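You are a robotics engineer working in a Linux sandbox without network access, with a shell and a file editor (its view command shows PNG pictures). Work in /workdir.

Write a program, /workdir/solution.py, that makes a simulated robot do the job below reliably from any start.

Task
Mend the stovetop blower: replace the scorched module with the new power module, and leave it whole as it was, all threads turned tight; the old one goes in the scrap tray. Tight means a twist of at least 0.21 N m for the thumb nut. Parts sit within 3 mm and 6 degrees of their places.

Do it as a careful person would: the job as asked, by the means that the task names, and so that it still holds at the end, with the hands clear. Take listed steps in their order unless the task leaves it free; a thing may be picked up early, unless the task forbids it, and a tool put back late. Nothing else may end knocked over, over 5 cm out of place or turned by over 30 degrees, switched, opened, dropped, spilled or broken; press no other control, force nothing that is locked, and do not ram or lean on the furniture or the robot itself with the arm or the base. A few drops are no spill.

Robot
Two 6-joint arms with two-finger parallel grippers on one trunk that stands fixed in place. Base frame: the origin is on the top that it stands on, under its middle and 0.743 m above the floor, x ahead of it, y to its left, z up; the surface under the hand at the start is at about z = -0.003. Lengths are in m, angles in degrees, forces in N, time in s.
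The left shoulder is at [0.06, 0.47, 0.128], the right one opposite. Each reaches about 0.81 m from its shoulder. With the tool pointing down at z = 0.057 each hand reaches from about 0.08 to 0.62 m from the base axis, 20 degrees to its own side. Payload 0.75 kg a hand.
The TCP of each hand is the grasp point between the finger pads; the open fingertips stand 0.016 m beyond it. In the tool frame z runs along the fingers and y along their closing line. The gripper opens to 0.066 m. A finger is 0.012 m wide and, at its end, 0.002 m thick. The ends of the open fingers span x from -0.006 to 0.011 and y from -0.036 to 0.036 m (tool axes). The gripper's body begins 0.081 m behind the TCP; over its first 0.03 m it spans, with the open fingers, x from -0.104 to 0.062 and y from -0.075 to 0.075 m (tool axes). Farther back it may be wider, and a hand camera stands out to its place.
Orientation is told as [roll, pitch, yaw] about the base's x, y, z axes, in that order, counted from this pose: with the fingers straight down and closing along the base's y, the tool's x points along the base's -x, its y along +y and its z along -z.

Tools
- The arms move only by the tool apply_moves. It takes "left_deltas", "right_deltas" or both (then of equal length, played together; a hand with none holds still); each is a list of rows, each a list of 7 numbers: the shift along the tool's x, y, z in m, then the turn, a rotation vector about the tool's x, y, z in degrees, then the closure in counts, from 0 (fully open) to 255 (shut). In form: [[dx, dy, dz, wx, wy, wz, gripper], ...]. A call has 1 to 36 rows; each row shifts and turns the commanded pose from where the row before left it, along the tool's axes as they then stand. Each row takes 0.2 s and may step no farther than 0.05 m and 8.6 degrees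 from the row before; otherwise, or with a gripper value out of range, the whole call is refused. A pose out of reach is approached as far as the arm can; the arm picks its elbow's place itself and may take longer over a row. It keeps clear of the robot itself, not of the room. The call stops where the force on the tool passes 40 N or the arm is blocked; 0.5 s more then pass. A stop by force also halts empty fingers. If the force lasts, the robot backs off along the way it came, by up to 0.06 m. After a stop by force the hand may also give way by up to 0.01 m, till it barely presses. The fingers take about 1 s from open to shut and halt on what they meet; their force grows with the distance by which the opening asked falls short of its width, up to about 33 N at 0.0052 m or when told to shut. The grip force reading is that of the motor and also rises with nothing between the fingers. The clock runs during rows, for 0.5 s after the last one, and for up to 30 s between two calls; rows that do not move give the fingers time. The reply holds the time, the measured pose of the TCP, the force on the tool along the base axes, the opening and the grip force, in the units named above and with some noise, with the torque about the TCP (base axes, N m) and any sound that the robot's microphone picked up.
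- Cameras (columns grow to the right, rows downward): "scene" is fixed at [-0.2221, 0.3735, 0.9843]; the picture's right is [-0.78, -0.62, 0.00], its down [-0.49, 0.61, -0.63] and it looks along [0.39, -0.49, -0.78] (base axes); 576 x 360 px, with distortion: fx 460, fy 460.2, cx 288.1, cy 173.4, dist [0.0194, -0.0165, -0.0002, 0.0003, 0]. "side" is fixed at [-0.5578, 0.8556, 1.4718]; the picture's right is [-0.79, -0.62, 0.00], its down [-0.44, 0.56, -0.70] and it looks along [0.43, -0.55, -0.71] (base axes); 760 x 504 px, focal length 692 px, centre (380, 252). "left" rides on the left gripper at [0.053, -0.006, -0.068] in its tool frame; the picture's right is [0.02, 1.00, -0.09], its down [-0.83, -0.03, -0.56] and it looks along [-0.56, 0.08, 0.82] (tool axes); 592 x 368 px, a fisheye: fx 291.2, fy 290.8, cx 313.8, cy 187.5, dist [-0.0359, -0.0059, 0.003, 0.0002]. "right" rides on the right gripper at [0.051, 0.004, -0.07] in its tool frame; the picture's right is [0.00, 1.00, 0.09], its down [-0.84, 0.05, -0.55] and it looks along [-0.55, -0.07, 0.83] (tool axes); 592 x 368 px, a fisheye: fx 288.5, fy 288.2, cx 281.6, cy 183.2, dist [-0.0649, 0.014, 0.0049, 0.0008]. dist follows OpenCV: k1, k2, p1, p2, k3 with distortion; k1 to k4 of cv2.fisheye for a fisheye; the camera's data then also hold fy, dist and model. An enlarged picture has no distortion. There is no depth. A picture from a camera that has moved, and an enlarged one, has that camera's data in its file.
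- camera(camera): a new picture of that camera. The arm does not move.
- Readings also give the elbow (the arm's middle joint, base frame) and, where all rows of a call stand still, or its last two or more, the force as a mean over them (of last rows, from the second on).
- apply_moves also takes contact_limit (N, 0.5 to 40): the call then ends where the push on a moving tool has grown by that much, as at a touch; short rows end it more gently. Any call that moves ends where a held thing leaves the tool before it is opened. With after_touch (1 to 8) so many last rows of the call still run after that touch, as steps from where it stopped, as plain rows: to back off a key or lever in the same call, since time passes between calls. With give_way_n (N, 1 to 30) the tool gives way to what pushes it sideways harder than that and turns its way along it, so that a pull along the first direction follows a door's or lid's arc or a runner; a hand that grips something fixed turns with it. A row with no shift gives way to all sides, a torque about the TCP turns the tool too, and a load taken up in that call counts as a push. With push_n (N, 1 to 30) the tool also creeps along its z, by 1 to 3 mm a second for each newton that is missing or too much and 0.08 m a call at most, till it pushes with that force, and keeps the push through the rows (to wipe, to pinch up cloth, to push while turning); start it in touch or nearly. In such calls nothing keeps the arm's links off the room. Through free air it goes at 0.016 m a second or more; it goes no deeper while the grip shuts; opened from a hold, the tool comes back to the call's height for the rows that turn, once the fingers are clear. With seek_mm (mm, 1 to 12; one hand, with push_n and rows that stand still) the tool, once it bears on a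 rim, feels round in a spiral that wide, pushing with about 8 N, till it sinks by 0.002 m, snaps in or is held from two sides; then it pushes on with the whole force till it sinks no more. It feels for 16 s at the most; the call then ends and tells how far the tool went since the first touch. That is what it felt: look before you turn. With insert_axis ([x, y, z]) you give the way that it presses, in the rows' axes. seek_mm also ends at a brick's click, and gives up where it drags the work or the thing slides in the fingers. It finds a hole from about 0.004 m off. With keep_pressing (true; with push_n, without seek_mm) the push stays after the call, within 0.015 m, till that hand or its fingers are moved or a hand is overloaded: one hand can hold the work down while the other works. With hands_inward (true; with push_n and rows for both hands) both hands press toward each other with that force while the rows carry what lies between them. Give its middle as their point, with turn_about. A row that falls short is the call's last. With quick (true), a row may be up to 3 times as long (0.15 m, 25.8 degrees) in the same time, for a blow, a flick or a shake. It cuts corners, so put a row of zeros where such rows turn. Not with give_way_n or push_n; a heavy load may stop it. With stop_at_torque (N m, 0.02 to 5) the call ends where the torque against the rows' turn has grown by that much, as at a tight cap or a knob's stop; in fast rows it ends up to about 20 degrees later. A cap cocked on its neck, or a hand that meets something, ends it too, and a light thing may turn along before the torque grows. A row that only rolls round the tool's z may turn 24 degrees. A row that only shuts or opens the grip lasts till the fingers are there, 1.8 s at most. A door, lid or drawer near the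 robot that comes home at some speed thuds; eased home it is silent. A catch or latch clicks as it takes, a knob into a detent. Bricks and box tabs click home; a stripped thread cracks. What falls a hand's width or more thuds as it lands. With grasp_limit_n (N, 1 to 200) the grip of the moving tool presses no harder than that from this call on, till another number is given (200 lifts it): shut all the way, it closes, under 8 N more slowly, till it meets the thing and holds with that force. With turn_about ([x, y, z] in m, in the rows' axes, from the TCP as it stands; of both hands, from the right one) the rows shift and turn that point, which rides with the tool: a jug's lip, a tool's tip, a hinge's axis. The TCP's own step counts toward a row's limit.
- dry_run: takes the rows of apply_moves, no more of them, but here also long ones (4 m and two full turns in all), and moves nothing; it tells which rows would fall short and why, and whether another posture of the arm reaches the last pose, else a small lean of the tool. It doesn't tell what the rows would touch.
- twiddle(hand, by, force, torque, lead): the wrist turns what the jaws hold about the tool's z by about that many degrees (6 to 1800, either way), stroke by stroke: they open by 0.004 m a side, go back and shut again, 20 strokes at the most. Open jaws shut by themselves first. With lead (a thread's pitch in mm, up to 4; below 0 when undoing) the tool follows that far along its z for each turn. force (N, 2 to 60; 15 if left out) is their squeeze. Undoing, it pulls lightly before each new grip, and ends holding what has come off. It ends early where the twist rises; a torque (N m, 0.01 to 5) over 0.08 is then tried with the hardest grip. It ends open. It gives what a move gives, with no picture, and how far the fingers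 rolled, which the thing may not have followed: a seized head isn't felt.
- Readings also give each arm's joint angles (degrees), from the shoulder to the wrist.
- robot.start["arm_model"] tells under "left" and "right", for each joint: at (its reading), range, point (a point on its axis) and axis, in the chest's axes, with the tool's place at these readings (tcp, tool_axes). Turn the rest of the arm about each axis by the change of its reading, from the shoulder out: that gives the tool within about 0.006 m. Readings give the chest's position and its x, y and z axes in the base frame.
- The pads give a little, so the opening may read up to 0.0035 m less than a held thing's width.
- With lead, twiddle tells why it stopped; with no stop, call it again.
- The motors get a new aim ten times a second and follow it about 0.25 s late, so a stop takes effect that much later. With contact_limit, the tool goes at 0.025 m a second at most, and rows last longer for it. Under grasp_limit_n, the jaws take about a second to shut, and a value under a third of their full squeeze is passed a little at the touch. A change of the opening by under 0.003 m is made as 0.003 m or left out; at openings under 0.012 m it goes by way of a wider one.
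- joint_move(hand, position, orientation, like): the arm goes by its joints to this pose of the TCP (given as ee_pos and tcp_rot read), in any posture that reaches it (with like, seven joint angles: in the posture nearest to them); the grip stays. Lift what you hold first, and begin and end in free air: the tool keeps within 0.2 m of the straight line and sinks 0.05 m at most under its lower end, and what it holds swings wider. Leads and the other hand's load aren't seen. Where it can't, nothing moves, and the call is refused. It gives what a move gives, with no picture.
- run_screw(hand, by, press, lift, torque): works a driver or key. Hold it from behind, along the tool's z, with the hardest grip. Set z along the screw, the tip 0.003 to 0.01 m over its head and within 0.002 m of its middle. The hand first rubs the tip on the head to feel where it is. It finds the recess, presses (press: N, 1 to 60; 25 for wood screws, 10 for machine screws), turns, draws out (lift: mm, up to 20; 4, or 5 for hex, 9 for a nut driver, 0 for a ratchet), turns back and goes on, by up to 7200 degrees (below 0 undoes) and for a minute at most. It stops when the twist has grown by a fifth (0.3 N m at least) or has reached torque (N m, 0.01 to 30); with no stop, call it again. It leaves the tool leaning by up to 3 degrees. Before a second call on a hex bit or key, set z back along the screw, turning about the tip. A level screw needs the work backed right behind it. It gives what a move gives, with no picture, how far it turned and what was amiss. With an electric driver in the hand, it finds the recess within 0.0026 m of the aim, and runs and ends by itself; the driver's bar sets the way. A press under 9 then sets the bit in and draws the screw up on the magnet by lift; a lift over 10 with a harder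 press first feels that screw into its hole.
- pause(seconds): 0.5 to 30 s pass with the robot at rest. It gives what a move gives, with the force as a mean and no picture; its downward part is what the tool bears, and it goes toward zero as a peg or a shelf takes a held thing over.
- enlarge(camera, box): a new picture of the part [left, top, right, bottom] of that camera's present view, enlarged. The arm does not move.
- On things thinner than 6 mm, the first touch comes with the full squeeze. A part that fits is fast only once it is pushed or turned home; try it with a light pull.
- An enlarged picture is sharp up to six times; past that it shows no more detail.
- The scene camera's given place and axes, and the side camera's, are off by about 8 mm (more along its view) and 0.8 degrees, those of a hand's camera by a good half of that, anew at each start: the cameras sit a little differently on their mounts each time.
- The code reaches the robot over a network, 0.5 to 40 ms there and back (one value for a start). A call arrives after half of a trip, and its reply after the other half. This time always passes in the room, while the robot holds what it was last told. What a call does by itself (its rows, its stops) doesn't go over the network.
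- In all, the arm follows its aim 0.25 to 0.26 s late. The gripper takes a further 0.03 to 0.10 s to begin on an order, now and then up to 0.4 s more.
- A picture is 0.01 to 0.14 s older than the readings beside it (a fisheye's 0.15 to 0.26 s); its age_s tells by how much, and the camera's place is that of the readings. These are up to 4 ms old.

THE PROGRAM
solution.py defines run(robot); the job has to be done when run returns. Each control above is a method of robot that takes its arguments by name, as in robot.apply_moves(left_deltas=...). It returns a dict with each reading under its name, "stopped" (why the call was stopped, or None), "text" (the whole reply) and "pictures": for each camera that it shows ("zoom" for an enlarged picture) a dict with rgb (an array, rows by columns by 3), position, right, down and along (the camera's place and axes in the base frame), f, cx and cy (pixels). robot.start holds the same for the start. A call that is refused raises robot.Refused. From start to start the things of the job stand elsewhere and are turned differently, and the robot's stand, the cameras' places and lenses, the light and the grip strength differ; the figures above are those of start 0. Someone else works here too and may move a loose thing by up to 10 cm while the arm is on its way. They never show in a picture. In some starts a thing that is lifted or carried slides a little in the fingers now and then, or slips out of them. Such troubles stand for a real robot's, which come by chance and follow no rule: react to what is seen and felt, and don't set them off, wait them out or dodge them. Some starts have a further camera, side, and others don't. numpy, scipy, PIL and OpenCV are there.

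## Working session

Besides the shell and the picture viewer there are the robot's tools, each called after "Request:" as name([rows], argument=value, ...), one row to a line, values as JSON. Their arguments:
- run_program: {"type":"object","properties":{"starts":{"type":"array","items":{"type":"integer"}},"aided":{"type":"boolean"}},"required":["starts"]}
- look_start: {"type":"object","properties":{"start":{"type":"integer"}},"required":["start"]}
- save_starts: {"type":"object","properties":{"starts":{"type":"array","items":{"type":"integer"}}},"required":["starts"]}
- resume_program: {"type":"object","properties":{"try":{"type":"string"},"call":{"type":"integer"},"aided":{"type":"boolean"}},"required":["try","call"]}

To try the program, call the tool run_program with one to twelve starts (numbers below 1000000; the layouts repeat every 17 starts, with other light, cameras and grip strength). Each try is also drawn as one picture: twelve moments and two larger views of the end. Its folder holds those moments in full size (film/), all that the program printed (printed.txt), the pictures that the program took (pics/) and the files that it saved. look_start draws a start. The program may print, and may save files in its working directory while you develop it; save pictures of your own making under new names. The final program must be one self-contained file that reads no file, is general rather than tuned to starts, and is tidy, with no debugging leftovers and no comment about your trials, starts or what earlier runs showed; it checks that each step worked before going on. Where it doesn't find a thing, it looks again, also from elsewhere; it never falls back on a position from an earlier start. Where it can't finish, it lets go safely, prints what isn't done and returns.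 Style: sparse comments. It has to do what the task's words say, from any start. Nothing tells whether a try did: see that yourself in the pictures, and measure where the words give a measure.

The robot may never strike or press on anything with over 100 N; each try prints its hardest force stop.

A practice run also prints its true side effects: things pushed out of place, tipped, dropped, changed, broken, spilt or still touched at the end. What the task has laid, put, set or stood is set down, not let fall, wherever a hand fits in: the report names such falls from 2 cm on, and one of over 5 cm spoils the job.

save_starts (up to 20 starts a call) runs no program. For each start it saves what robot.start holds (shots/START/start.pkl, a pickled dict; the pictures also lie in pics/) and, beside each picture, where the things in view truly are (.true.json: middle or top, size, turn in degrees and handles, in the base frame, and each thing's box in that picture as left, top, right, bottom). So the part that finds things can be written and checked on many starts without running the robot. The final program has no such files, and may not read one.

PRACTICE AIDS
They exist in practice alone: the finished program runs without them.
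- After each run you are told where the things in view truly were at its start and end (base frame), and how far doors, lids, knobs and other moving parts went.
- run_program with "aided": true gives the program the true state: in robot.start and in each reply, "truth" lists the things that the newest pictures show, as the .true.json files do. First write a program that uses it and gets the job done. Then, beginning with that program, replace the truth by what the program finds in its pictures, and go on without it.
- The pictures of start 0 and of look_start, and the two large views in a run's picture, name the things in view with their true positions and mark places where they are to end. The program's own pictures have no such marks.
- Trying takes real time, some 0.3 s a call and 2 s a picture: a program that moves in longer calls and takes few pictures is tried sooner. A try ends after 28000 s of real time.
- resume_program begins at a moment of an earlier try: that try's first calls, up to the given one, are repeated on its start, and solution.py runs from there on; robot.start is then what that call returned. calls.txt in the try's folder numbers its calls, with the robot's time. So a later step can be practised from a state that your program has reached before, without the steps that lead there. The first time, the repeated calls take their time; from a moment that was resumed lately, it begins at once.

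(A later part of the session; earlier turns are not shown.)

Request:
run_program(starts=[172,173,174,175,176,177,178,179,180,181,182,183], aided=false)

```text
start 172: the program ran to its end; ended at 2161 s after 1078 calls; force stops 0; side effects: none; picture: runs/049_start172/film.png
truly, at the start (base frame, m): blower foot middle [0.135, -0.053, 0.081], turned -68.0 degrees; power module middle [0.151, 0.073, 0.002], turned -180.0 degrees; copper plate middle [0.135, -0.053, 0.097], turned -68.0 degrees; heat sink middle [0.135, -0.053, 0.122], turned -68.0 degrees; motor bracket middle [0.122, -0.058, 0.164], turned -68.0 degrees; propeller middle [0.092, -0.07, 0.17], turned -68.0 degrees; thumb nut middle [0.115, -0.003, 0.161], turned -135.0 degrees; thumb nut middle [0.155, -0.104, 0.162], turned 54.0 degrees; scrap top [0.136, -0.288, 0.0], turned -87.0 degrees; leaflet middle [0.446, 0.212, 0.12], turned -99.0 degrees; scrap tray middle [0.136, -0.288, 0.008], turned -87.0 degrees
truly, at the end (base frame, m): blower foot middle [0.135, -0.05, 0.081], turned -69.0 degrees; power module middle [0.135, -0.05, 0.087], turned -159.0 degrees; copper plate middle [0.134, -0.05, 0.098], turned -69.0 degrees; heat sink middle [0.134, -0.05, 0.122], turned -69.0 degrees; motor bracket middle [0.121, -0.055, 0.164], turned -69.0 degrees; propeller middle [0.091, -0.067, 0.17], turned -69.0 degrees; thumb nut middle [0.115, 0.0, 0.16], turned -94.0 degrees; thumb nut middle [0.154, -0.101, 0.16], turned -87.0 degrees; scorched module middle [0.131, -0.293, 0.006], turned -176.0 degrees; scrap top [0.136, -0.288, 0.0], turned -87.0 degrees; scrap tray middle [0.136, -0.288, 0.008], turned -87.0 degrees; leaflet middle [0.446, 0.212, 0.12], turned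 -99.0 degrees
The blower is mended, and the scorched module is in the scrap tray.

start 173: the program ran to its end; ended at 2124 s after 1118 calls; force stops 0; side effects: none; picture: runs/049_start173/film.png
truly, at the start (base frame, m): blower foot middle [0.248, 0.117, 0.078], turned -110.0 degrees; power module middle [0.112, 0.013, 0.0], turned 177.0 degrees; copper plate middle [0.248, 0.117, 0.095], turned -110.0 degrees; heat sink middle [0.248, 0.117, 0.119], turned -110.0 degrees; motor bracket middle [0.235, 0.122, 0.161], turned -110.0 degrees; propeller middle [0.205, 0.133, 0.167], turned -110.0 degrees; thumb nut middle [0.266, 0.168, 0.157], turned 0.0 degrees; thumb nut middle [0.229, 0.067, 0.156], turned -110.0 degrees; scorched module middle [0.248, 0.117, 0.084], turned -110.0 degrees; scrap top [0.051, -0.173, -0.002], turned -88.0 degrees; leaflet middle [0.466, 0.385, 0.132], turned -84.0 degrees
truly, at the end (base frame, m): blower foot middle [0.251, 0.111, 0.078], turned -110.0 degrees; power module middle [0.25, 0.111, 0.084], turned -110.0 degrees; copper plate middle [0.25, 0.111, 0.095], turned -110.0 degrees; heat sink middle [0.25, 0.111, 0.119], turned -110.0 degrees; motor bracket middle [0.238, 0.115, 0.161], turned -110.0 degrees; propeller middle [0.208, 0.126, 0.167], turned -110.0 degrees; thumb nut middle [0.269, 0.161, 0.156], turned -86.0 degrees; thumb nut middle [0.232, 0.06, 0.156], turned 69.0 degrees; scorched module middle [0.05, -0.173, 0.004], turned -178.0 degrees; scrap top [0.051, -0.173, -0.002], turned -88.0 degrees; leaflet middle [0.466, 0.385, 0.132], turned -84.0 degrees
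Mishap: the fingers missed the scorched module
The blower is mended, and the scorched module is in the scrap tray.

start 174: the program ran to its end; ended at 2245 s after 1168 calls; force stops 0; side effects: none; picture: runs/049_start174/film.png
truly, at the start (base frame, m): blower foot middle [0.185, -0.064, 0.073], turned -92.0 degrees; power module middle [-0.004, -0.181, -0.002], turned -175.0 degrees; copper plate middle [0.185, -0.064, 0.089], turned -92.0 degrees; heat sink middle [0.185, -0.064, 0.113], turned -92.0 degrees; motor bracket middle [0.172, -0.064, 0.153], turned -92.0 degrees; propeller middle [0.141, -0.063, 0.159], turned -92.0 degrees; thumb nut middle [0.187, -0.012, 0.15], turned -33.0 degrees; thumb nut middle [0.183, -0.116, 0.151], turned 156.0 degrees; scrap top [0.191, -0.242, -0.004], turned -104.0 degrees; leaflet middle [0.386, 0.395, 0.132], turned -106.0 degrees; scrap tray middle [0.191, -0.242, 0.004], turned -104.0 degrees
truly, at the end (base frame, m): blower foot middle [0.184, -0.063, 0.073], turned -98.0 degrees; power module middle [0.185, -0.062, 0.079], turned -98.0 degrees; copper plate middle [0.185, -0.063, 0.089], turned -98.0 degrees; heat sink middle [0.185, -0.063, 0.113], turned -98.0 degrees; motor bracket middle [0.172, -0.06, 0.153], turned -98.0 degrees; propeller middle [0.141, -0.056, 0.159], turned -98.0 degrees; thumb nut middle [0.192, -0.011, 0.149], turned 3.0 degrees; thumb nut middle [0.177, -0.114, 0.149], turned 158.0 degrees; scorched module middle [0.192, -0.244, 0.002], turned 166.0 degrees; scrap top [0.191, -0.242, -0.004], turned -104.0 degrees; leaflet middle [0.386, 0.395, 0.132], turned -106.0 degrees; scrap tray middle [0.191, -0.242, 0.004], turned -104.0 degrees
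Mishap: stopped in row 3 (right hand): the held thing left the tool; the commanded pose is now the measured one
The blower is mended, and the scorched module is in the scrap tray.

start 175: the program ran to its end; ended at 1973 s after 1020 calls; force stops 0; side effects: none; picture: runs/049_start175/film.png
truly, at the start (base frame, m): blower foot middle [0.2, 0.204, 0.074], turned -121.0 degrees; power module middle [0.098, -0.159, -0.001], turned -124.0 degrees; copper plate middle [0.2, 0.204, 0.09], turned -121.0 degrees; heat sink middle [0.2, 0.204, 0.114], turned -121.0 degrees; motor bracket middle [0.188, 0.211, 0.153], turned -121.0 degrees; propeller middle [0.162, 0.227, 0.159], turned -121.0 degrees; thumb nut middle [0.226, 0.249, 0.151], turned -158.0 degrees; thumb nut middle [0.173, 0.16, 0.151], turned -180.0 degrees; scrap top [0.155, -0.021, -0.003], turned -62.0 degrees; leaflet middle [0.447, 0.245, 0.127], turned -97.0 degrees
truly, at the end (base frame, m): blower foot middle [0.199, 0.205, 0.074], turned -122.0 degrees; power module middle [0.199, 0.205, 0.08], turned 148.0 degrees; copper plate middle [0.199, 0.205, 0.09], turned -122.0 degrees; heat sink middle [0.199, 0.205, 0.114], turned -122.0 degrees; motor bracket middle [0.187, 0.212, 0.153], turned -122.0 degrees; propeller middle [0.162, 0.228, 0.159], turned -122.0 degrees; thumb nut middle [0.227, 0.248, 0.149], turned -26.0 degrees; thumb nut middle [0.172, 0.161, 0.149], turned -108.0 degrees; scorched module middle [0.155, -0.016, 0.003], turned -152.0 degrees; scrap top [0.155, -0.021, -0.003], turned -62.0 degrees; leaflet middle [0.447, 0.245, 0.127], turned -97.0 degrees
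The blower is mended, and the scorched module is in the scrap tray.

start 176: the program ran to its end; ended at 2290 s after 1214 calls; force stops 0; side effects: none; picture: runs/049_start176/film.png
truly, at the start (base frame, m): blower foot middle [0.285, 0.029, 0.07], turned -86.0 degrees; power module middle [0.08, 0.072, 0.0], turned 7.0 degrees; copper plate middle [0.285, 0.029, 0.086], turned -86.0 degrees; heat sink middle [0.285, 0.029, 0.108], turned -86.0 degrees; motor bracket middle [0.273, 0.028, 0.146], turned -86.0 degrees; propeller middle [0.244, 0.026, 0.151], turned -86.0 degrees; thumb nut middle [0.282, 0.078, 0.142], turned -86.0 degrees; thumb nut middle [0.289, -0.02, 0.143], turned -161.0 degrees; scorched module middle [0.285, 0.029, 0.076], turned -86.0 degrees; scrap top [0.147, -0.274, -0.002], turned -79.0 degrees; leaflet middle [0.462, 0.165, 0.121], turned -95.0 degrees; scrap tray middle [0.147, -0.274, 0.006], turned -79.0 degrees
truly, at the end (base frame, m): blower foot middle [0.306, 0.033, 0.07], turned -100.0 degrees; power module middle [0.307, 0.033, 0.076], turned 80.0 degrees; copper plate middle [0.306, 0.033, 0.086], turned -99.0 degrees; heat sink middle [0.306, 0.033, 0.108], turned -99.0 degrees; motor bracket middle [0.294, 0.035, 0.145], turned -99.0 degrees; propeller middle [0.265, 0.04, 0.151], turned -99.0 degrees; thumb nut middle [0.315, 0.081, 0.142], turned -94.0 degrees; thumb nut middle [0.298, -0.015, 0.142], turned 110.0 degrees; scorched module middle [0.145, -0.275, 0.004], turned -168.0 degrees; scrap top [0.147, -0.274, -0.002], turned -79.0 degrees; scrap tray middle [0.147, -0.274, 0.006], turned -79.0 degrees; leaflet middle [0.462, 0.165, 0.121], turned -95.0 degrees
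The blower is mended, and the scorched module is in the scrap tray.

start 177: the program ran to its end; ended at 2603 s after 1456 calls; force stops 0; side effects: none; picture: runs/049_start177/film.png
truly, at the start (base frame, m): blower foot middle [0.199, 0.185, 0.067], turned -107.0 degrees; power module middle [0.172, -0.008, -0.003], turned -82.0 degrees; copper plate middle [0.199, 0.185, 0.082], turned -107.0 degrees; heat sink middle [0.199, 0.185, 0.105], turned -107.0 degrees; motor bracket middle [0.187, 0.188, 0.142], turned -107.0 degrees; propeller middle [0.159, 0.197, 0.148], turned -107.0 degrees; thumb nut middle [0.213, 0.231, 0.14], turned 102.0 degrees; thumb nut middle [0.185, 0.138, 0.138], turned -107.0 degrees; scrap top [0.223, -0.11, -0.005], turned 130.0 degrees; leaflet middle [0.398, 0.236, 0.123], turned -94.0 degrees
truly, at the end (base frame, m): blower foot middle [0.196, 0.186, 0.067], turned -115.0 degrees; power module middle [0.197, 0.186, 0.073], turned -115.0 degrees; copper plate middle [0.197, 0.186, 0.082], turned -114.0 degrees; heat sink middle [0.196, 0.186, 0.105], turned -115.0 degrees; motor bracket middle [0.185, 0.191, 0.142], turned -115.0 degrees; propeller middle [0.158, 0.204, 0.148], turned -115.0 degrees; thumb nut middle [0.217, 0.23, 0.138], turned 163.0 degrees; thumb nut middle [0.176, 0.142, 0.138], turned -79.0 degrees; scorched module middle [0.222, -0.107, 0.001], turned 130.0 degrees; scrap top [0.223, -0.11, -0.005], turned 130.0 degrees; leaflet middle [0.398, 0.236, 0.123], turned -94.0 degrees
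Mishap: stopped in row 11 (left hand): the held thing left the tool; the commanded pose is now the measured one
The blower is mended, and the scorched module is in the scrap tray.

start 178: the program ran to its end; ended at 2010 s after 1077 calls; force stops 0; side effects: none; picture: runs/049_start178/film.png
truly, at the start (base frame, m): blower foot middle [0.132, 0.002, 0.068], turned -72.0 degrees; power module middle [0.04, -0.147, -0.004], turned -155.0 degrees; copper plate middle [0.132, 0.002, 0.084], turned -72.0 degrees; heat sink middle [0.132, 0.002, 0.107], turned -72.0 degrees; motor bracket middle [0.12, -0.002, 0.145], turned -72.0 degrees; propeller middle [0.092, -0.012, 0.15], turned -72.0 degrees; thumb nut middle [0.117, 0.049, 0.141], turned 54.0 degrees; thumb nut middle [0.148, -0.046, 0.142], turned 105.0 degrees; scorched module middle [0.132, 0.002, 0.074], turned -72.0 degrees; scrap top [0.22, -0.119, -0.006], turned 24.0 degrees; leaflet middle [0.363, 0.297, 0.133], turned -78.0 degrees; scrap tray middle [0.22, -0.119, 0.002], turned 24.0 degrees
truly, at the end (base frame, m): blower foot middle [0.125, 0.005, 0.068], turned -69.0 degrees; power module middle [0.126, 0.005, 0.074], turned 111.0 degrees; copper plate middle [0.125, 0.005, 0.084], turned -69.0 degrees; heat sink middle [0.126, 0.006, 0.107], turned -69.0 degrees; motor bracket middle [0.113, 0.001, 0.145], turned -69.0 degrees; propeller middle [0.086, -0.01, 0.15], turned -69.0 degrees; thumb nut middle [0.107, 0.051, 0.141], turned -60.0 degrees; thumb nut middle [0.143, -0.042, 0.141], turned 18.0 degrees; scorched module middle [0.218, -0.119, 0.0], turned -67.0 degrees; scrap top [0.22, -0.119, -0.006], turned 24.0 degrees; leaflet middle [0.363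, 0.297, 0.133], turned -78.0 degrees
The blower is mended, and the scorched module is in the scrap tray.

start 179: the program ran to its end; ended at 2671 s after 1318 calls; force stops 0; side effects: none; picture: runs/049_start179/film.png
truly, at the start (base frame, m): blower foot middle [0.136, -0.013, 0.077], turned -100.0 degrees; power module middle [0.043, -0.113, 0.002], turned -159.0 degrees; copper plate middle [0.136, -0.013, 0.093], turned -100.0 degrees; heat sink middle [0.136, -0.013, 0.117], turned -100.0 degrees; motor bracket middle [0.123, -0.01, 0.157], turned -100.0 degrees; propeller middle [0.093, -0.005, 0.163], turned -100.0 degrees; thumb nut middle [0.146, 0.038, 0.155], turned -116.0 degrees; thumb nut middle [0.127, -0.064, 0.153], turned -100.0 degrees; scorched module middle [0.136, -0.013, 0.083], turned -100.0 degrees; scrap top [0.222, -0.257, 0.0], turned -89.0 degrees; scrap tray middle [0.222, -0.257, 0.008], turned -89.0 degrees; leaflet middle [0.326, 0.369, 0.12], turned -76.0 degrees
truly, at the end (base frame, m): blower foot middle [0.14, -0.01, 0.077], turned -98.0 degrees; power module middle [0.14, -0.01, 0.083], turned -8.0 degrees; copper plate middle [0.141, -0.01, 0.093], turned -98.0 degrees; heat sink middle [0.141, -0.01, 0.117], turned -98.0 degrees; motor bracket middle [0.127, -0.008, 0.157], turned -98.0 degrees; propeller middle [0.097, -0.003, 0.163], turned -98.0 degrees; thumb nut middle [0.148, 0.041, 0.153], turned 41.0 degrees; thumb nut middle [0.133, -0.061, 0.153], turned 111.0 degrees; scorched module middle [0.218, -0.259, 0.006], turned -178.0 degrees; scrap top [0.222, -0.257, 0.0], turned -89.0 degrees; leaflet middle [0.326, 0.369, 0.12], turned -76.0 degrees; scrap tray middle [0.222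, -0.257, 0.008], turned -89.0 degrees
Mishap: stopped in row 14 (right hand): the held thing left the tool; the commanded pose is now the measured one
The blower is mended, and the scorched module is in the scrap tray.

start 180: the program ran to its end; ended at 2189 s after 1136 calls; force stops 0; side effects: none; picture: runs/049_start180/film.png
truly, at the start (base frame, m): blower foot middle [0.131, 0.097, 0.071], turned -32.0 degrees; power module middle [0.106, -0.274, 0.004], turned 159.0 degrees; heat sink middle [0.131, 0.097, 0.107], turned -32.0 degrees; motor bracket middle [0.125, 0.087, 0.142], turned -32.0 degrees; propeller middle [0.11, 0.063, 0.147], turned -32.0 degrees; thumb nut middle [0.092, 0.122, 0.14], turned 25.0 degrees; thumb nut middle [0.17, 0.072, 0.14], turned -42.0 degrees; scrap top [0.254, -0.13, 0.002], turned 128.0 degrees; leaflet middle [0.421, 0.205, 0.123], turned -103.0 degrees
truly, at the end (base frame, m): blower foot middle [0.133, 0.093, 0.071], turned -33.0 degrees; power module middle [0.134, 0.093, 0.076], turned 57.0 degrees; copper plate middle [0.133, 0.093, 0.085], turned -33.0 degrees; heat sink middle [0.134, 0.092, 0.107], turned -33.0 degrees; motor bracket middle [0.127, 0.082, 0.142], turned -33.0 degrees; propeller middle [0.113, 0.059, 0.147], turned -33.0 degrees; thumb nut middle [0.095, 0.118, 0.139], turned 140.0 degrees; thumb nut middle [0.172, 0.067, 0.138], turned 92.0 degrees; scorched module middle [0.251, -0.137, 0.008], turned 38.0 degrees; scrap top [0.254, -0.13, 0.002], turned 128.0 degrees; leaflet middle [0.421, 0.205, 0.123], turned -103.0 degrees; scrap tray middle [0.254, -0.13, 0.01], turned 128.0 degrees
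Mishap: the blower has turned
Mishap: the power module has slid in the fingers
The blower is mended, and the scorched module is in the scrap tray.

start 181: the program ran to its end; ended at 1923 s after 998 calls; force stops 0; side effects: none; picture: runs/049_start181/film.png
truly, at the start (base frame, m): blower foot middle [0.154, -0.141, 0.067], turned -108.0 degrees; power module middle [0.111, 0.012, 0.0], turned 51.0 degrees; copper plate middle [0.154, -0.141, 0.081], turned -108.0 degrees; heat sink middle [0.154, -0.141, 0.102], turned -108.0 degrees; motor bracket middle [0.143, -0.138, 0.138], turned -108.0 degrees; propeller middle [0.117, -0.129, 0.143], turned -108.0 degrees; thumb nut middle [0.169, -0.097, 0.136], turned 8.0 degrees; thumb nut middle [0.14, -0.185, 0.134], turned -108.0 degrees; scorched module middle [0.154, -0.141, 0.072], turned -108.0 degrees; scrap top [0.023, -0.307, -0.002], turned -163.0 degrees; leaflet middle [0.46, 0.161, 0.135], turned -97.0 degrees
truly, at the end (base frame, m): blower foot middle [0.153, -0.148, 0.067], turned -123.0 degrees; power module middle [0.153, -0.149, 0.072], turned 57.0 degrees; copper plate middle [0.153, -0.149, 0.081], turned -123.0 degrees; heat sink middle [0.153, -0.149, 0.102], turned -122.0 degrees; motor bracket middle [0.143, -0.143, 0.138], turned -123.0 degrees; propeller middle [0.12, -0.128, 0.143], turned -123.0 degrees; thumb nut middle [0.179, -0.109, 0.135], turned -35.0 degrees; thumb nut middle [0.128, -0.187, 0.134], turned -179.0 degrees; scorched module middle [0.025, -0.314, 0.003], turned -72.0 degrees; scrap top [0.023, -0.307, -0.002], turned -163.0 degrees; leaflet middle [0.46, 0.161, 0.135], turned -97.0 degrees; scrap tray middle [0.023, -0.307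, 0.006], turned -163.0 degrees
Mishap: stopped in row 4 (right hand): the held thing left the tool; the commanded pose is now the measured one
The blower is mended, and the scorched module is in the scrap tray.

start 182: the program ran to its end; ended at 2026 s after 1017 calls; force stops 0; side effects: none; picture: runs/049_start182/film.png
truly, at the start (base frame, m): blower foot middle [0.092, -0.126, 0.072], turned -137.0 degrees; power module middle [0.207, -0.093, 0.004], turned -137.0 degrees; copper plate middle [0.092, -0.126, 0.087], turned -137.0 degrees; heat sink middle [0.092, -0.126, 0.108], turned -137.0 degrees; motor bracket middle [0.084, -0.117, 0.144], turned -137.0 degrees; propeller middle [0.064, -0.097, 0.15], turned -137.0 degrees; thumb nut middle [0.126, -0.094, 0.141], turned -137.0 degrees; thumb nut middle [0.058, -0.159, 0.141], turned 100.0 degrees; scorched module middle [0.092, -0.126, 0.077], turned -137.0 degrees; scrap top [0.237, -0.335, 0.003], turned -92.0 degrees; leaflet middle [0.39, 0.294, 0.133], turned -91.0 degrees; scrap tray middle [0.237, -0.335, 0.011], turned -92.0 degrees
truly, at the end (base frame, m): blower foot middle [0.092, -0.143, 0.072], turned 163.0 degrees; power module middle [0.092, -0.144, 0.077], turned -17.0 degrees; copper plate middle [0.092, -0.144, 0.087], turned 163.0 degrees; heat sink middle [0.092, -0.143, 0.108], turned 163.0 degrees; motor bracket middle [0.095, -0.132, 0.144], turned 163.0 degrees; propeller middle [0.103, -0.105, 0.15], turned 163.0 degrees; thumb nut middle [0.137, -0.157, 0.141], turned -103.0 degrees; thumb nut middle [0.047, -0.129, 0.14], turned 102.0 degrees; scorched module middle [0.233, -0.337, 0.008], turned 178.0 degrees; scrap top [0.237,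 -0.335, 0.003], turned -92.0 degrees; leaflet middle [0.39, 0.294, 0.133], turned -91.0 degrees; scrap tray middle [0.237, -0.335, 0.011], turned -92.0 degrees
Mishap: the blower has moved
The blower is mended, and the scorched module is in the scrap tray.

start 183: the program ran to its end; ended at 1955 s after 1015 calls; force stops 0; side effects: none; picture: runs/049_start183/film.png
truly, at the start (base frame, m): blower foot middle [0.171, 0.098, 0.075], turned -125.0 degrees; power module middle [0.202, -0.031, 0.0], turned -21.0 degrees; copper plate middle [0.171, 0.098, 0.091], turned -125.0 degrees; heat sink middle [0.171, 0.098, 0.115], turned -125.0 degrees; motor bracket middle [0.159, 0.106, 0.155], turned -125.0 degrees; propeller middle [0.134, 0.123, 0.161], turned -125.0 degrees; thumb nut middle [0.2, 0.14, 0.152], turned 164.0 degrees; thumb nut middle [0.141, 0.055, 0.152], turned -6.0 degrees; scorched module middle [0.171, 0.098, 0.081], turned -125.0 degrees; scrap top [0.204, -0.233, -0.002], turned -91.0 degrees; leaflet middle [0.339, 0.446, 0.12], turned -83.0 degrees; scrap tray middle [0.204, -0.233, 0.006], turned -91.0 degrees
truly, at the end (base frame, m): blower foot middle [0.171, 0.096, 0.075], turned -128.0 degrees; power module middle [0.171, 0.096, 0.081], turned -128.0 degrees; copper plate middle [0.17, 0.096, 0.091], turned -128.0 degrees; heat sink middle [0.17, 0.096, 0.115], turned -128.0 degrees; motor bracket middle [0.16, 0.104, 0.155], turned -128.0 degrees; propeller middle [0.135, 0.123, 0.161], turned -128.0 degrees; thumb nut middle [0.203, 0.137, 0.151], turned -34.0 degrees; thumb nut middle [0.139, 0.055, 0.151], turned 100.0 degrees; scorched module middle [0.204, -0.231, 0.004], turned 178.0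 degrees; scrap top [0.204, -0.233, -0.002], turned -91.0 degrees; leaflet middle [0.339, 0.446, 0.12], turned -83.0 degrees; scrap tray middle [0.204, -0.233, 0.006], turned -91.0 degrees
Mishap: stopped in row 6 (left hand): the held thing left the tool; the commanded pose is now the measured one
The blower is mended, and the scorched module is in the scrap tray.
```

```bash
cd /workdir; du -sh .; cat pm_; ls runs/049_start182/pics | wc -l; ls runs/049_start182/pics | head -5; ls runs/049_start182/film; sed -n '60,66p' runs/049_start182/calls.txt | cut -c1-250
```

```text
2.9G	.
#!/usr/bin/env python3
# pm_ RUN COLS SIZE n,n,n : montage of the program's own pictures
import sys,glob,cv2,numpy as np
r,c,s=sys.argv[1],int(sys.argv[2]),int(sys.argv[3]);I=[]
for n in sys.argv[4].split(','):
    im=cv2.imread(glob.glob(f'/workdir/runs/{r}/pics/{int(n):03d}_*.png')[0]);im=(255*(im/np.percentile(im,97)).clip(0,1)**.7).astype('u1')
    im=cv2.resize(im,(s,s),interpolation=cv2.INTER_AREA);cv2.putText(im,n,(4,18),0,.6,(0,255,255),2);I.append(im)
I+=[0*I[0]]*(-len(I)%c)
cv2.imwrite('/workdir/pics/m.png',np.vstack([np.hstack(I[k:k+c]) for k in range(0,len(I),c)]))
396
000_left.json
000_left.png
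000_right.json
000_right.png
000_scene.json
00_0s.png
01_58s.png
02_103s.png
03_195s.png
04_285s.png
05_495s.png
06_690s.png
07_997s.png
08_1171s.png
09_1457s.png
10_1703s.png
11_2026s.png
60 135.3 s enlarge
61 139.7 s apply_moves
62 139.7 s enlarge
63 143.5 s apply_moves
64 143.5 s enlarge
65 146.3 s apply_moves
66 146.4 s enlarge
```

View /workdir/runs/049_start182/film.png

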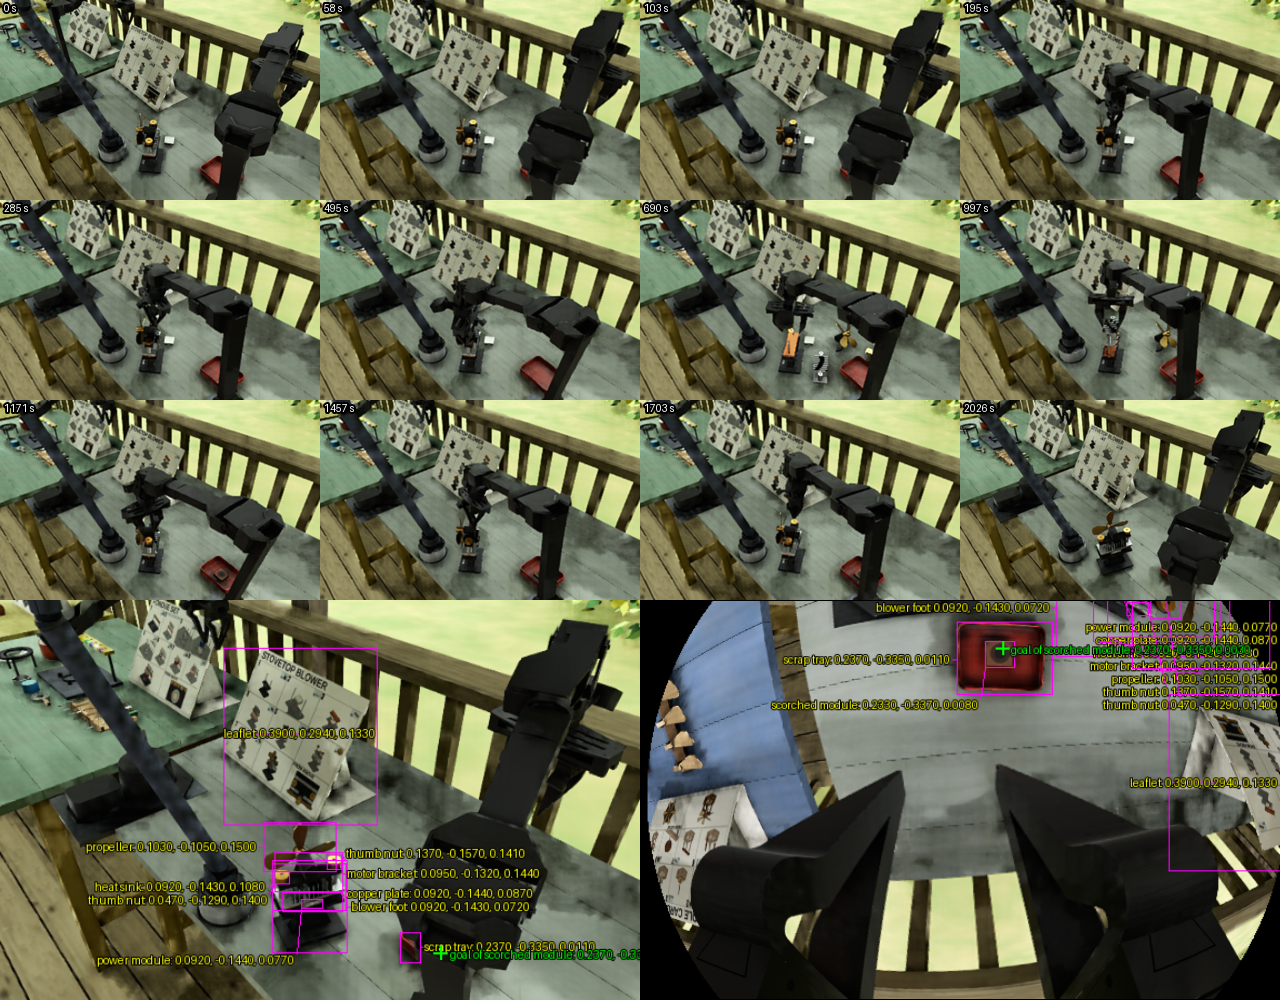

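```bash
cd /workdir; ls runs/049_start182/pics | tail -3; ./pm_ 049_start182 8 160 $(seq -s, 163 194); awk '$2>1780' runs/049_start182/calls.txt | awk '{if($4=="enlarge"){printf "[%s %s] ",$1,$2} else printf "%s", substr($4,1,1)}'
```

```text
972_zoom.png
974_zoom.json
974_zoom.png
a[874 1781.1] aaaa[879 1792.2] aaaaaaaaaaaaaaaaaaaa[900 1816.6] aaa[904 1826.1] acacaca[912 1871.9] a[914 1876.5] aaaaaaaaaaaaaaaaaaaaaaaa[939 1911.1] aaaaaaaaaaa[951 1926.8] aaaa[956 1937.1] aaaaaaaaaaaaaaaaa[974 1960.6] aaaa[979 1970.3] aaaaaaaaaaaaa[993 1987.0] aaaa[998 1996.7] aaaaaaaaaaaaaaa[1014 2016.3] aaaTraceback (most recent call last):
  File "/workdir/./pm_", line 6, in <module>
    im=cv2.imread(glob.glob(f'/workdir/runs/{r}/pics/{int(n):03d}_*.png')[0]);im=(255*(im/np.percentile(im,97)).clip(0,1)**.7).astype('u1')
                  ~~~~~~~~~~~~~~~~~~~~~~~~~~~~~~~~~~~~~~~~~~~~~~~~~~~~~~~^^^
IndexError: list index out of range
```

View /workdir/pics/m.png

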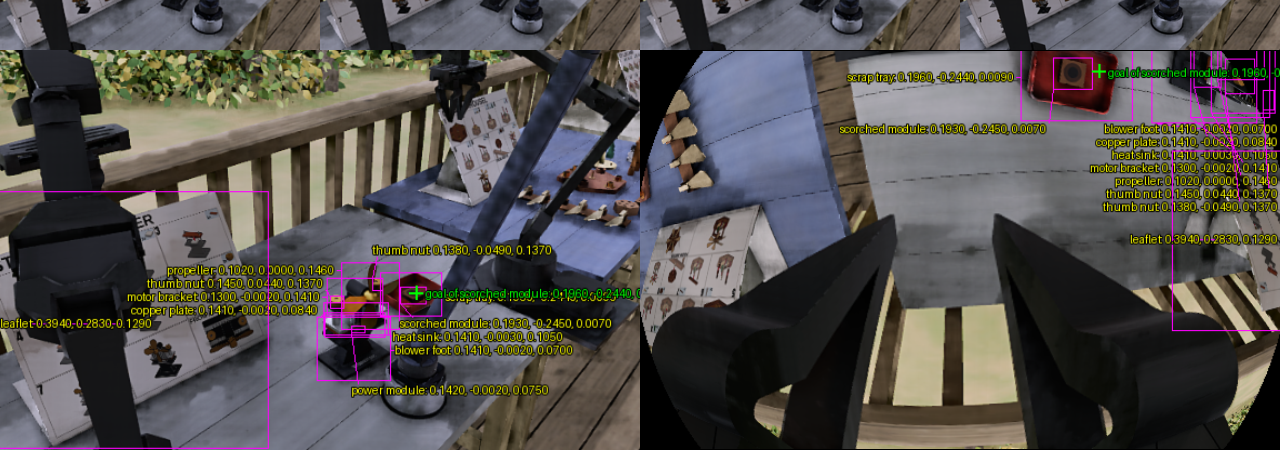

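```bash
cd /workdir; awk '$2>1600 && $2<1785' runs/049_start182/calls.txt | awk '{if($4=="enlarge"){printf "[%s] ",$1} else printf "%s", substr($4,1,1)}'; echo; N=$(awk '$2>1700 && $4=="enlarge"{printf "%s,",$1}' runs/049_start182/calls.txt | sed 's/,$//'); echo $N; ./pm_ 049_start182 6 210 $N; ./tw '048_*' | grep -E "°|##" | cut -c1-200
```

```text
aa[746] aaaaaaaa[755] aaaaaaaa[764] aaaa[769] aaaaaaaaaaaaaaaaaa[788] aaaaaaaaaa[799] aaaaaaaaaaaaa[813] aaaa[818] aaaaaaaaaaaaaaaaa[836] aaaaaaaaaaaaaa[851] aaaaaaaaaaa[863] aaaaaaaaaa[874] a
818,836,851,863,874,879,900,904,912,914,939,951,956,974,979,993,998,1014
## 524
## 525
   <-1.5> 16 20 18 24 <-2.1> 21 29 26 28 28 26 29 (-6,5,-6°) <-2.5> 29 29 35 32 38 (-3,2,-3°) <-2.1> =f1
   <-2.0> 10 0 24 48 (1,0,-2°) <-2.2> =s2
   <-1.6> 15 6 -1 30 35 36 38 (-3,3,-4°) <-2.4> =f2
## 526
## 527
## 528
## 529
## 530
## 531
## 532
## 533
   <0.1> 30 27 18 3 19 51 (-3,2,-3°) <-0.2> =f2
## 535
## 536
   <-0.1> 21 14 -2 31 39 47 (-3,4,-2°) <-0.4> =f2Traceback (most recent call last):
  File "/workdir/./pm_", line 6, in <module>
    im=cv2.imread(glob.glob(f'/workdir/runs/{r}/pics/{int(n):03d}_*.png')[0]);im=(255*(im/np.percentile(im,97)).clip(0,1)**.7).astype('u1')
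                  ~~~~~~~~~~~~~~~~~~~~~~~~~~~~~~~~~~~~~~~~~~~~~~~~~~~~~~~^^^
IndexError: list index out of range
```

View /workdir/pics/m.png

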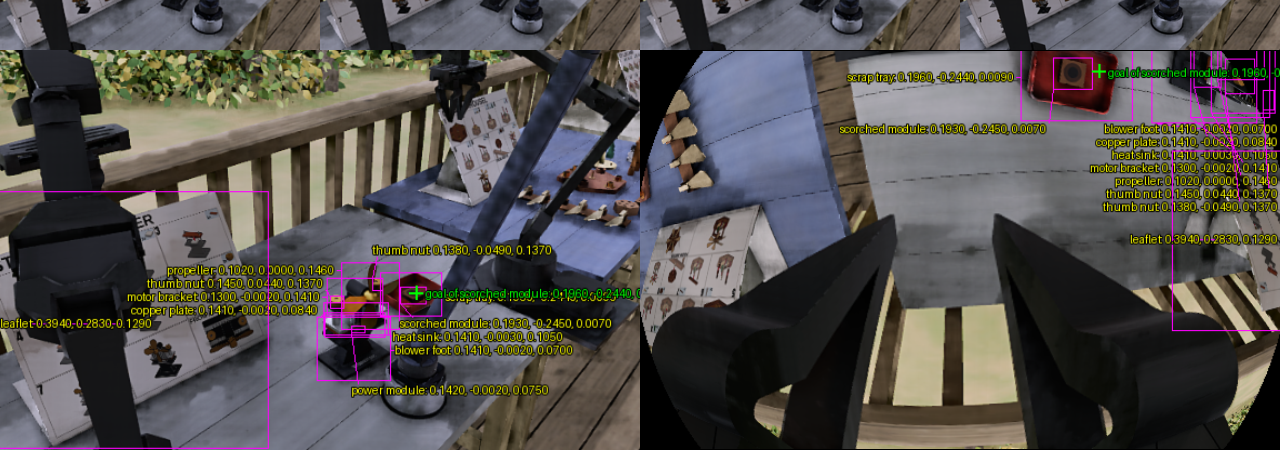

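```bash
cd /workdir; ls runs/049_start182/pics | grep png | sed 's/_.*//' | sort -n | tail -24 | tr '\n' ','; N=$(ls runs/049_start182/pics | grep zoom.png | sed 's/_.*//' | sort -n | tail -18 | tr '\n' ',' | sed 's/,$//'); ./pm_ 049_start182 6 210 $N && cp pics/m.png pics/m182.png && echo done
```

```text
846,857,871,877,895,910,922,933,938,960,964,966,968,970,972,974,1000,1012,1017,1035,1040,1054,1060,1076,done
```

View /workdir/pics/m182.png

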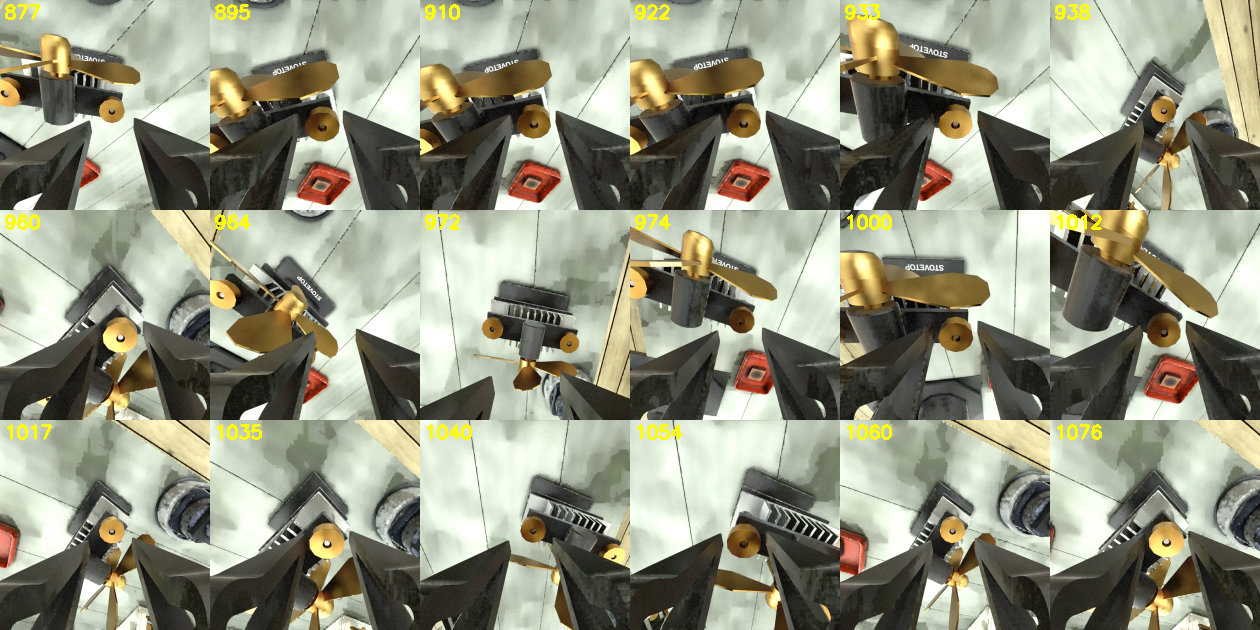

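```bash
cd /workdir; rm -rf runs/049_start17*/pics runs/049_start18[013]/pics; cat dev/debug.py; cat tw; grep -n "PRESS" dev/parts/*; grep -n "def nudge" -A6 dev/parts/1_geometry.py
```

```text
# ---- practice harness
import pickle,os,time,traceback,copy,json
np.set_printoptions(suppress=True,linewidth=200,precision=1)
class Rec:
    def __init__(s,r,n): s.r=r;s.n=n;s.start=r.start;s.Refused=r.Refused;s.clock=0
    def __getattr__(s,k):
        def f(**kw):
            s.n+=1;x=getattr(s.r,k)(**kw);s.clock=x.get('clock',s.clock);s.last=x
            ex=[l for l in x['text'].split('\n') if k in('apply_moves','joint_move') and not l.startswith(('clock','left_','right_','chest','left joints','right joints','stops so far','head pan'))]
            if ex or x['stopped']: note('!!',x['stopped'],ex)
            return x
        return f
LOG=open('log.txt','w');REC=None;JOB=None;os.makedirs('dbg',exist_ok=True)
def dump(name,extra=None):
    JOB.mishaps=None
    for a in JOB.bench.arms: a.robot=None
    try:
        with open(name,'wb') as f: P(f).dump((JOB,extra))
    finally:
        JOB.mishaps=(Trouble,REC.Refused,ValueError,IndexError,cv2.error)
        for a in JOB.bench.arms: a.robot=REC
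class P(pickle.Pickler):
    def persistent_id(s,o):
        if (isinstance(o,type) or type(o).__name__=='function') and globals().get(o.__name__) is o: return o.__name__
        if isinstance(o,Shape) and hasattr(o,'key'): return o.key
class U(pickle.Unpickler):
    def persistent_load(s,k): return globals()[k] if isinstance(k,str) else model(*k)
_model=model
def model(*a):
    m=_model(*a);m.key=a;return m
def _vs(v):
    d=dict(v.__dict__);d.pop('image');d['lens']={k:x for k,x in dict(v.lens).items()};return d
def _vl(v,d):
    v.__dict__.update(d)
View.__getstate__=_vs
def _as(a):
    d=dict(a.__dict__);d['lens']=dict(a.lens,rgb=np.zeros((368,592,0)));return d
Arm.__getstate__=_as
def note(*a,show=None):
    f=lambda x:'%.2f'%x if isinstance(x,(float,np.floating)) else '['+' '.join('%.1f'%v for v in x.ravel())+']' if isinstance(x,np.ndarray) else str(x)
    print(REC.n,*map(f,a),file=LOG,flush=True)
    if show:
        v,shape,covers,T=show;im=(255*(v.image/255).clip(0,1)**0.75).astype('u1')
        if T is not None:
          for u in pixels(v.lens,apply(inverse(v.camera())@T,v.edges(shape,T,covers)[:,:3])): cv2.circle(im,tuple((u*16).round().astype(int).tolist()),12,(0,255,0),-1,cv2.LINE_AA,4)
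        cv2.putText(im,' '.join([str(REC.n),*map(f,a[:3])]),(5,22),0,.7,(255,255,0),2);k=f'dbg/{REC.n:04d}_{a[0]}'
        cv2.imwrite(k+'.jpg',im[...,::-1])
        if (a[2]>.4 if a[0]=='confirm' else a[2]<.5): dump(k+'.pkl',(v,a[1],T))
_cal=calibrate
def calibrate(arm,views,*a):
    dump(f'dbg/{REC.n:04d}_calib.pkl',(views,a));return _cal(arm,views,*a)
_scan=scan
def scan(*a):
    V=_scan(*a);NS.append(1)
    if len(NS)==2: dump(f'dbg/{REC.n:04d}_scan.pkl',V)
    return V
NS=[]
_perform=Job.perform
def perform(s,action,subject):
    dump(f'dbg/{REC.n:04d}_step.pkl');note('=====',action.__name__,getattr(subject,'name',''),int(REC.clock),int(time.time()-T0));return _perform(s,action,subject)
Job.perform=perform
_note=note
def note(*a,**k):
    _note(*a,**k)
    if a[0]=='AGAIN' and not isinstance(a[1],Trouble): _note(traceback.format_exc())
T0=time.time()
def run(robot):
    global REC,JOB
    R=os.environ.get('RES') or (open('/workdir/dev/resume.txt').read().strip() if robot.start['clock']>0.5 else '')
    REC=Rec(robot,int(R.split('/')[-1].split('_')[0]) if R else 0)
    if R:
        JOB=U(open(R,'rb')).load()[0]
        for a in JOB.bench.arms: a.robot=REC
    else: JOB=Job(REC)
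    try: JOB.work();print(REC.n,'calls',int(time.time()-T0),'s')
    except Exception as e:
        note(traceback.format_exc());print('CRASHED at',REC.n,repr(e))
#!/usr/bin/env python3
# tw RUNGLOB : compact view of nut work
import sys,glob,re,numpy as np
for d in sorted(glob.glob('/workdir/runs/'+sys.argv[1])):
    print('##',d.split('start')[1],end='');on=False
    for l in open(d+'/log.txt'):
        w=l.replace('[',' ').replace(']',' ').split()
        if len(w)<2: continue
        if w[1]=='=====':
            on=w[2] in('tighten','run_down') or (len(sys.argv)>2 and 'nut' in w)
            if on: print('\n'+w[0],*w[2:4],end=': ')
        if not on: continue
        if w[1]=='step': print('%d'%round(100*(0.225*float(w[3])+float(w[4])/10)/2),end=' ')
        if w[1]=='misfit': print('<%s>'%w[-4],end=' ')
        if w[1]=='look' and w[2]=='blower' and (abs(float(w[-1]))>2 or max(abs(float(w[-6])),abs(float(w[-5])))>3): print('(%d,%d,%d°)'%tuple(round(float(w[k])) for k in(-6,-5,-1)),end=' ')
        if w[1]=='snug': print('=%s%s\n  '%(w[2][0],w[-1]),end=' ')
        if w[1]=='pull': print('PULL',*w[2:],end=' ')
        if w[1] in('!!','AGAIN'): print('{'+w[0],l.split(None,1)[1].strip()[:70]+'}',end=' ')
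    print()
dev/parts/4_arm.py:5:SHOULDER_STIFFNESS, PRESS = 220, 9
dev/parts/8_work.py:353:    for spot, press in ((shift(*rear[:2], bench.table), 0), (shift(*front[:2], body.high[2]), PRESS)):
dev/parts/9_nuts.py:98:        self.arm.dip(self.arm.give(PRESS), free=False)
58:def nudge(T, step):
59-    """Shifts T and turns it about its own origin, both along the outer axes."""
60-    return pose(T[:3, 3] + step[:3], turn(*step[3:6])[:3, :3] @ T[:3, :3])
61-
62-
63-def offset(A, B):
64-    """The step that nudges A into B."""
```

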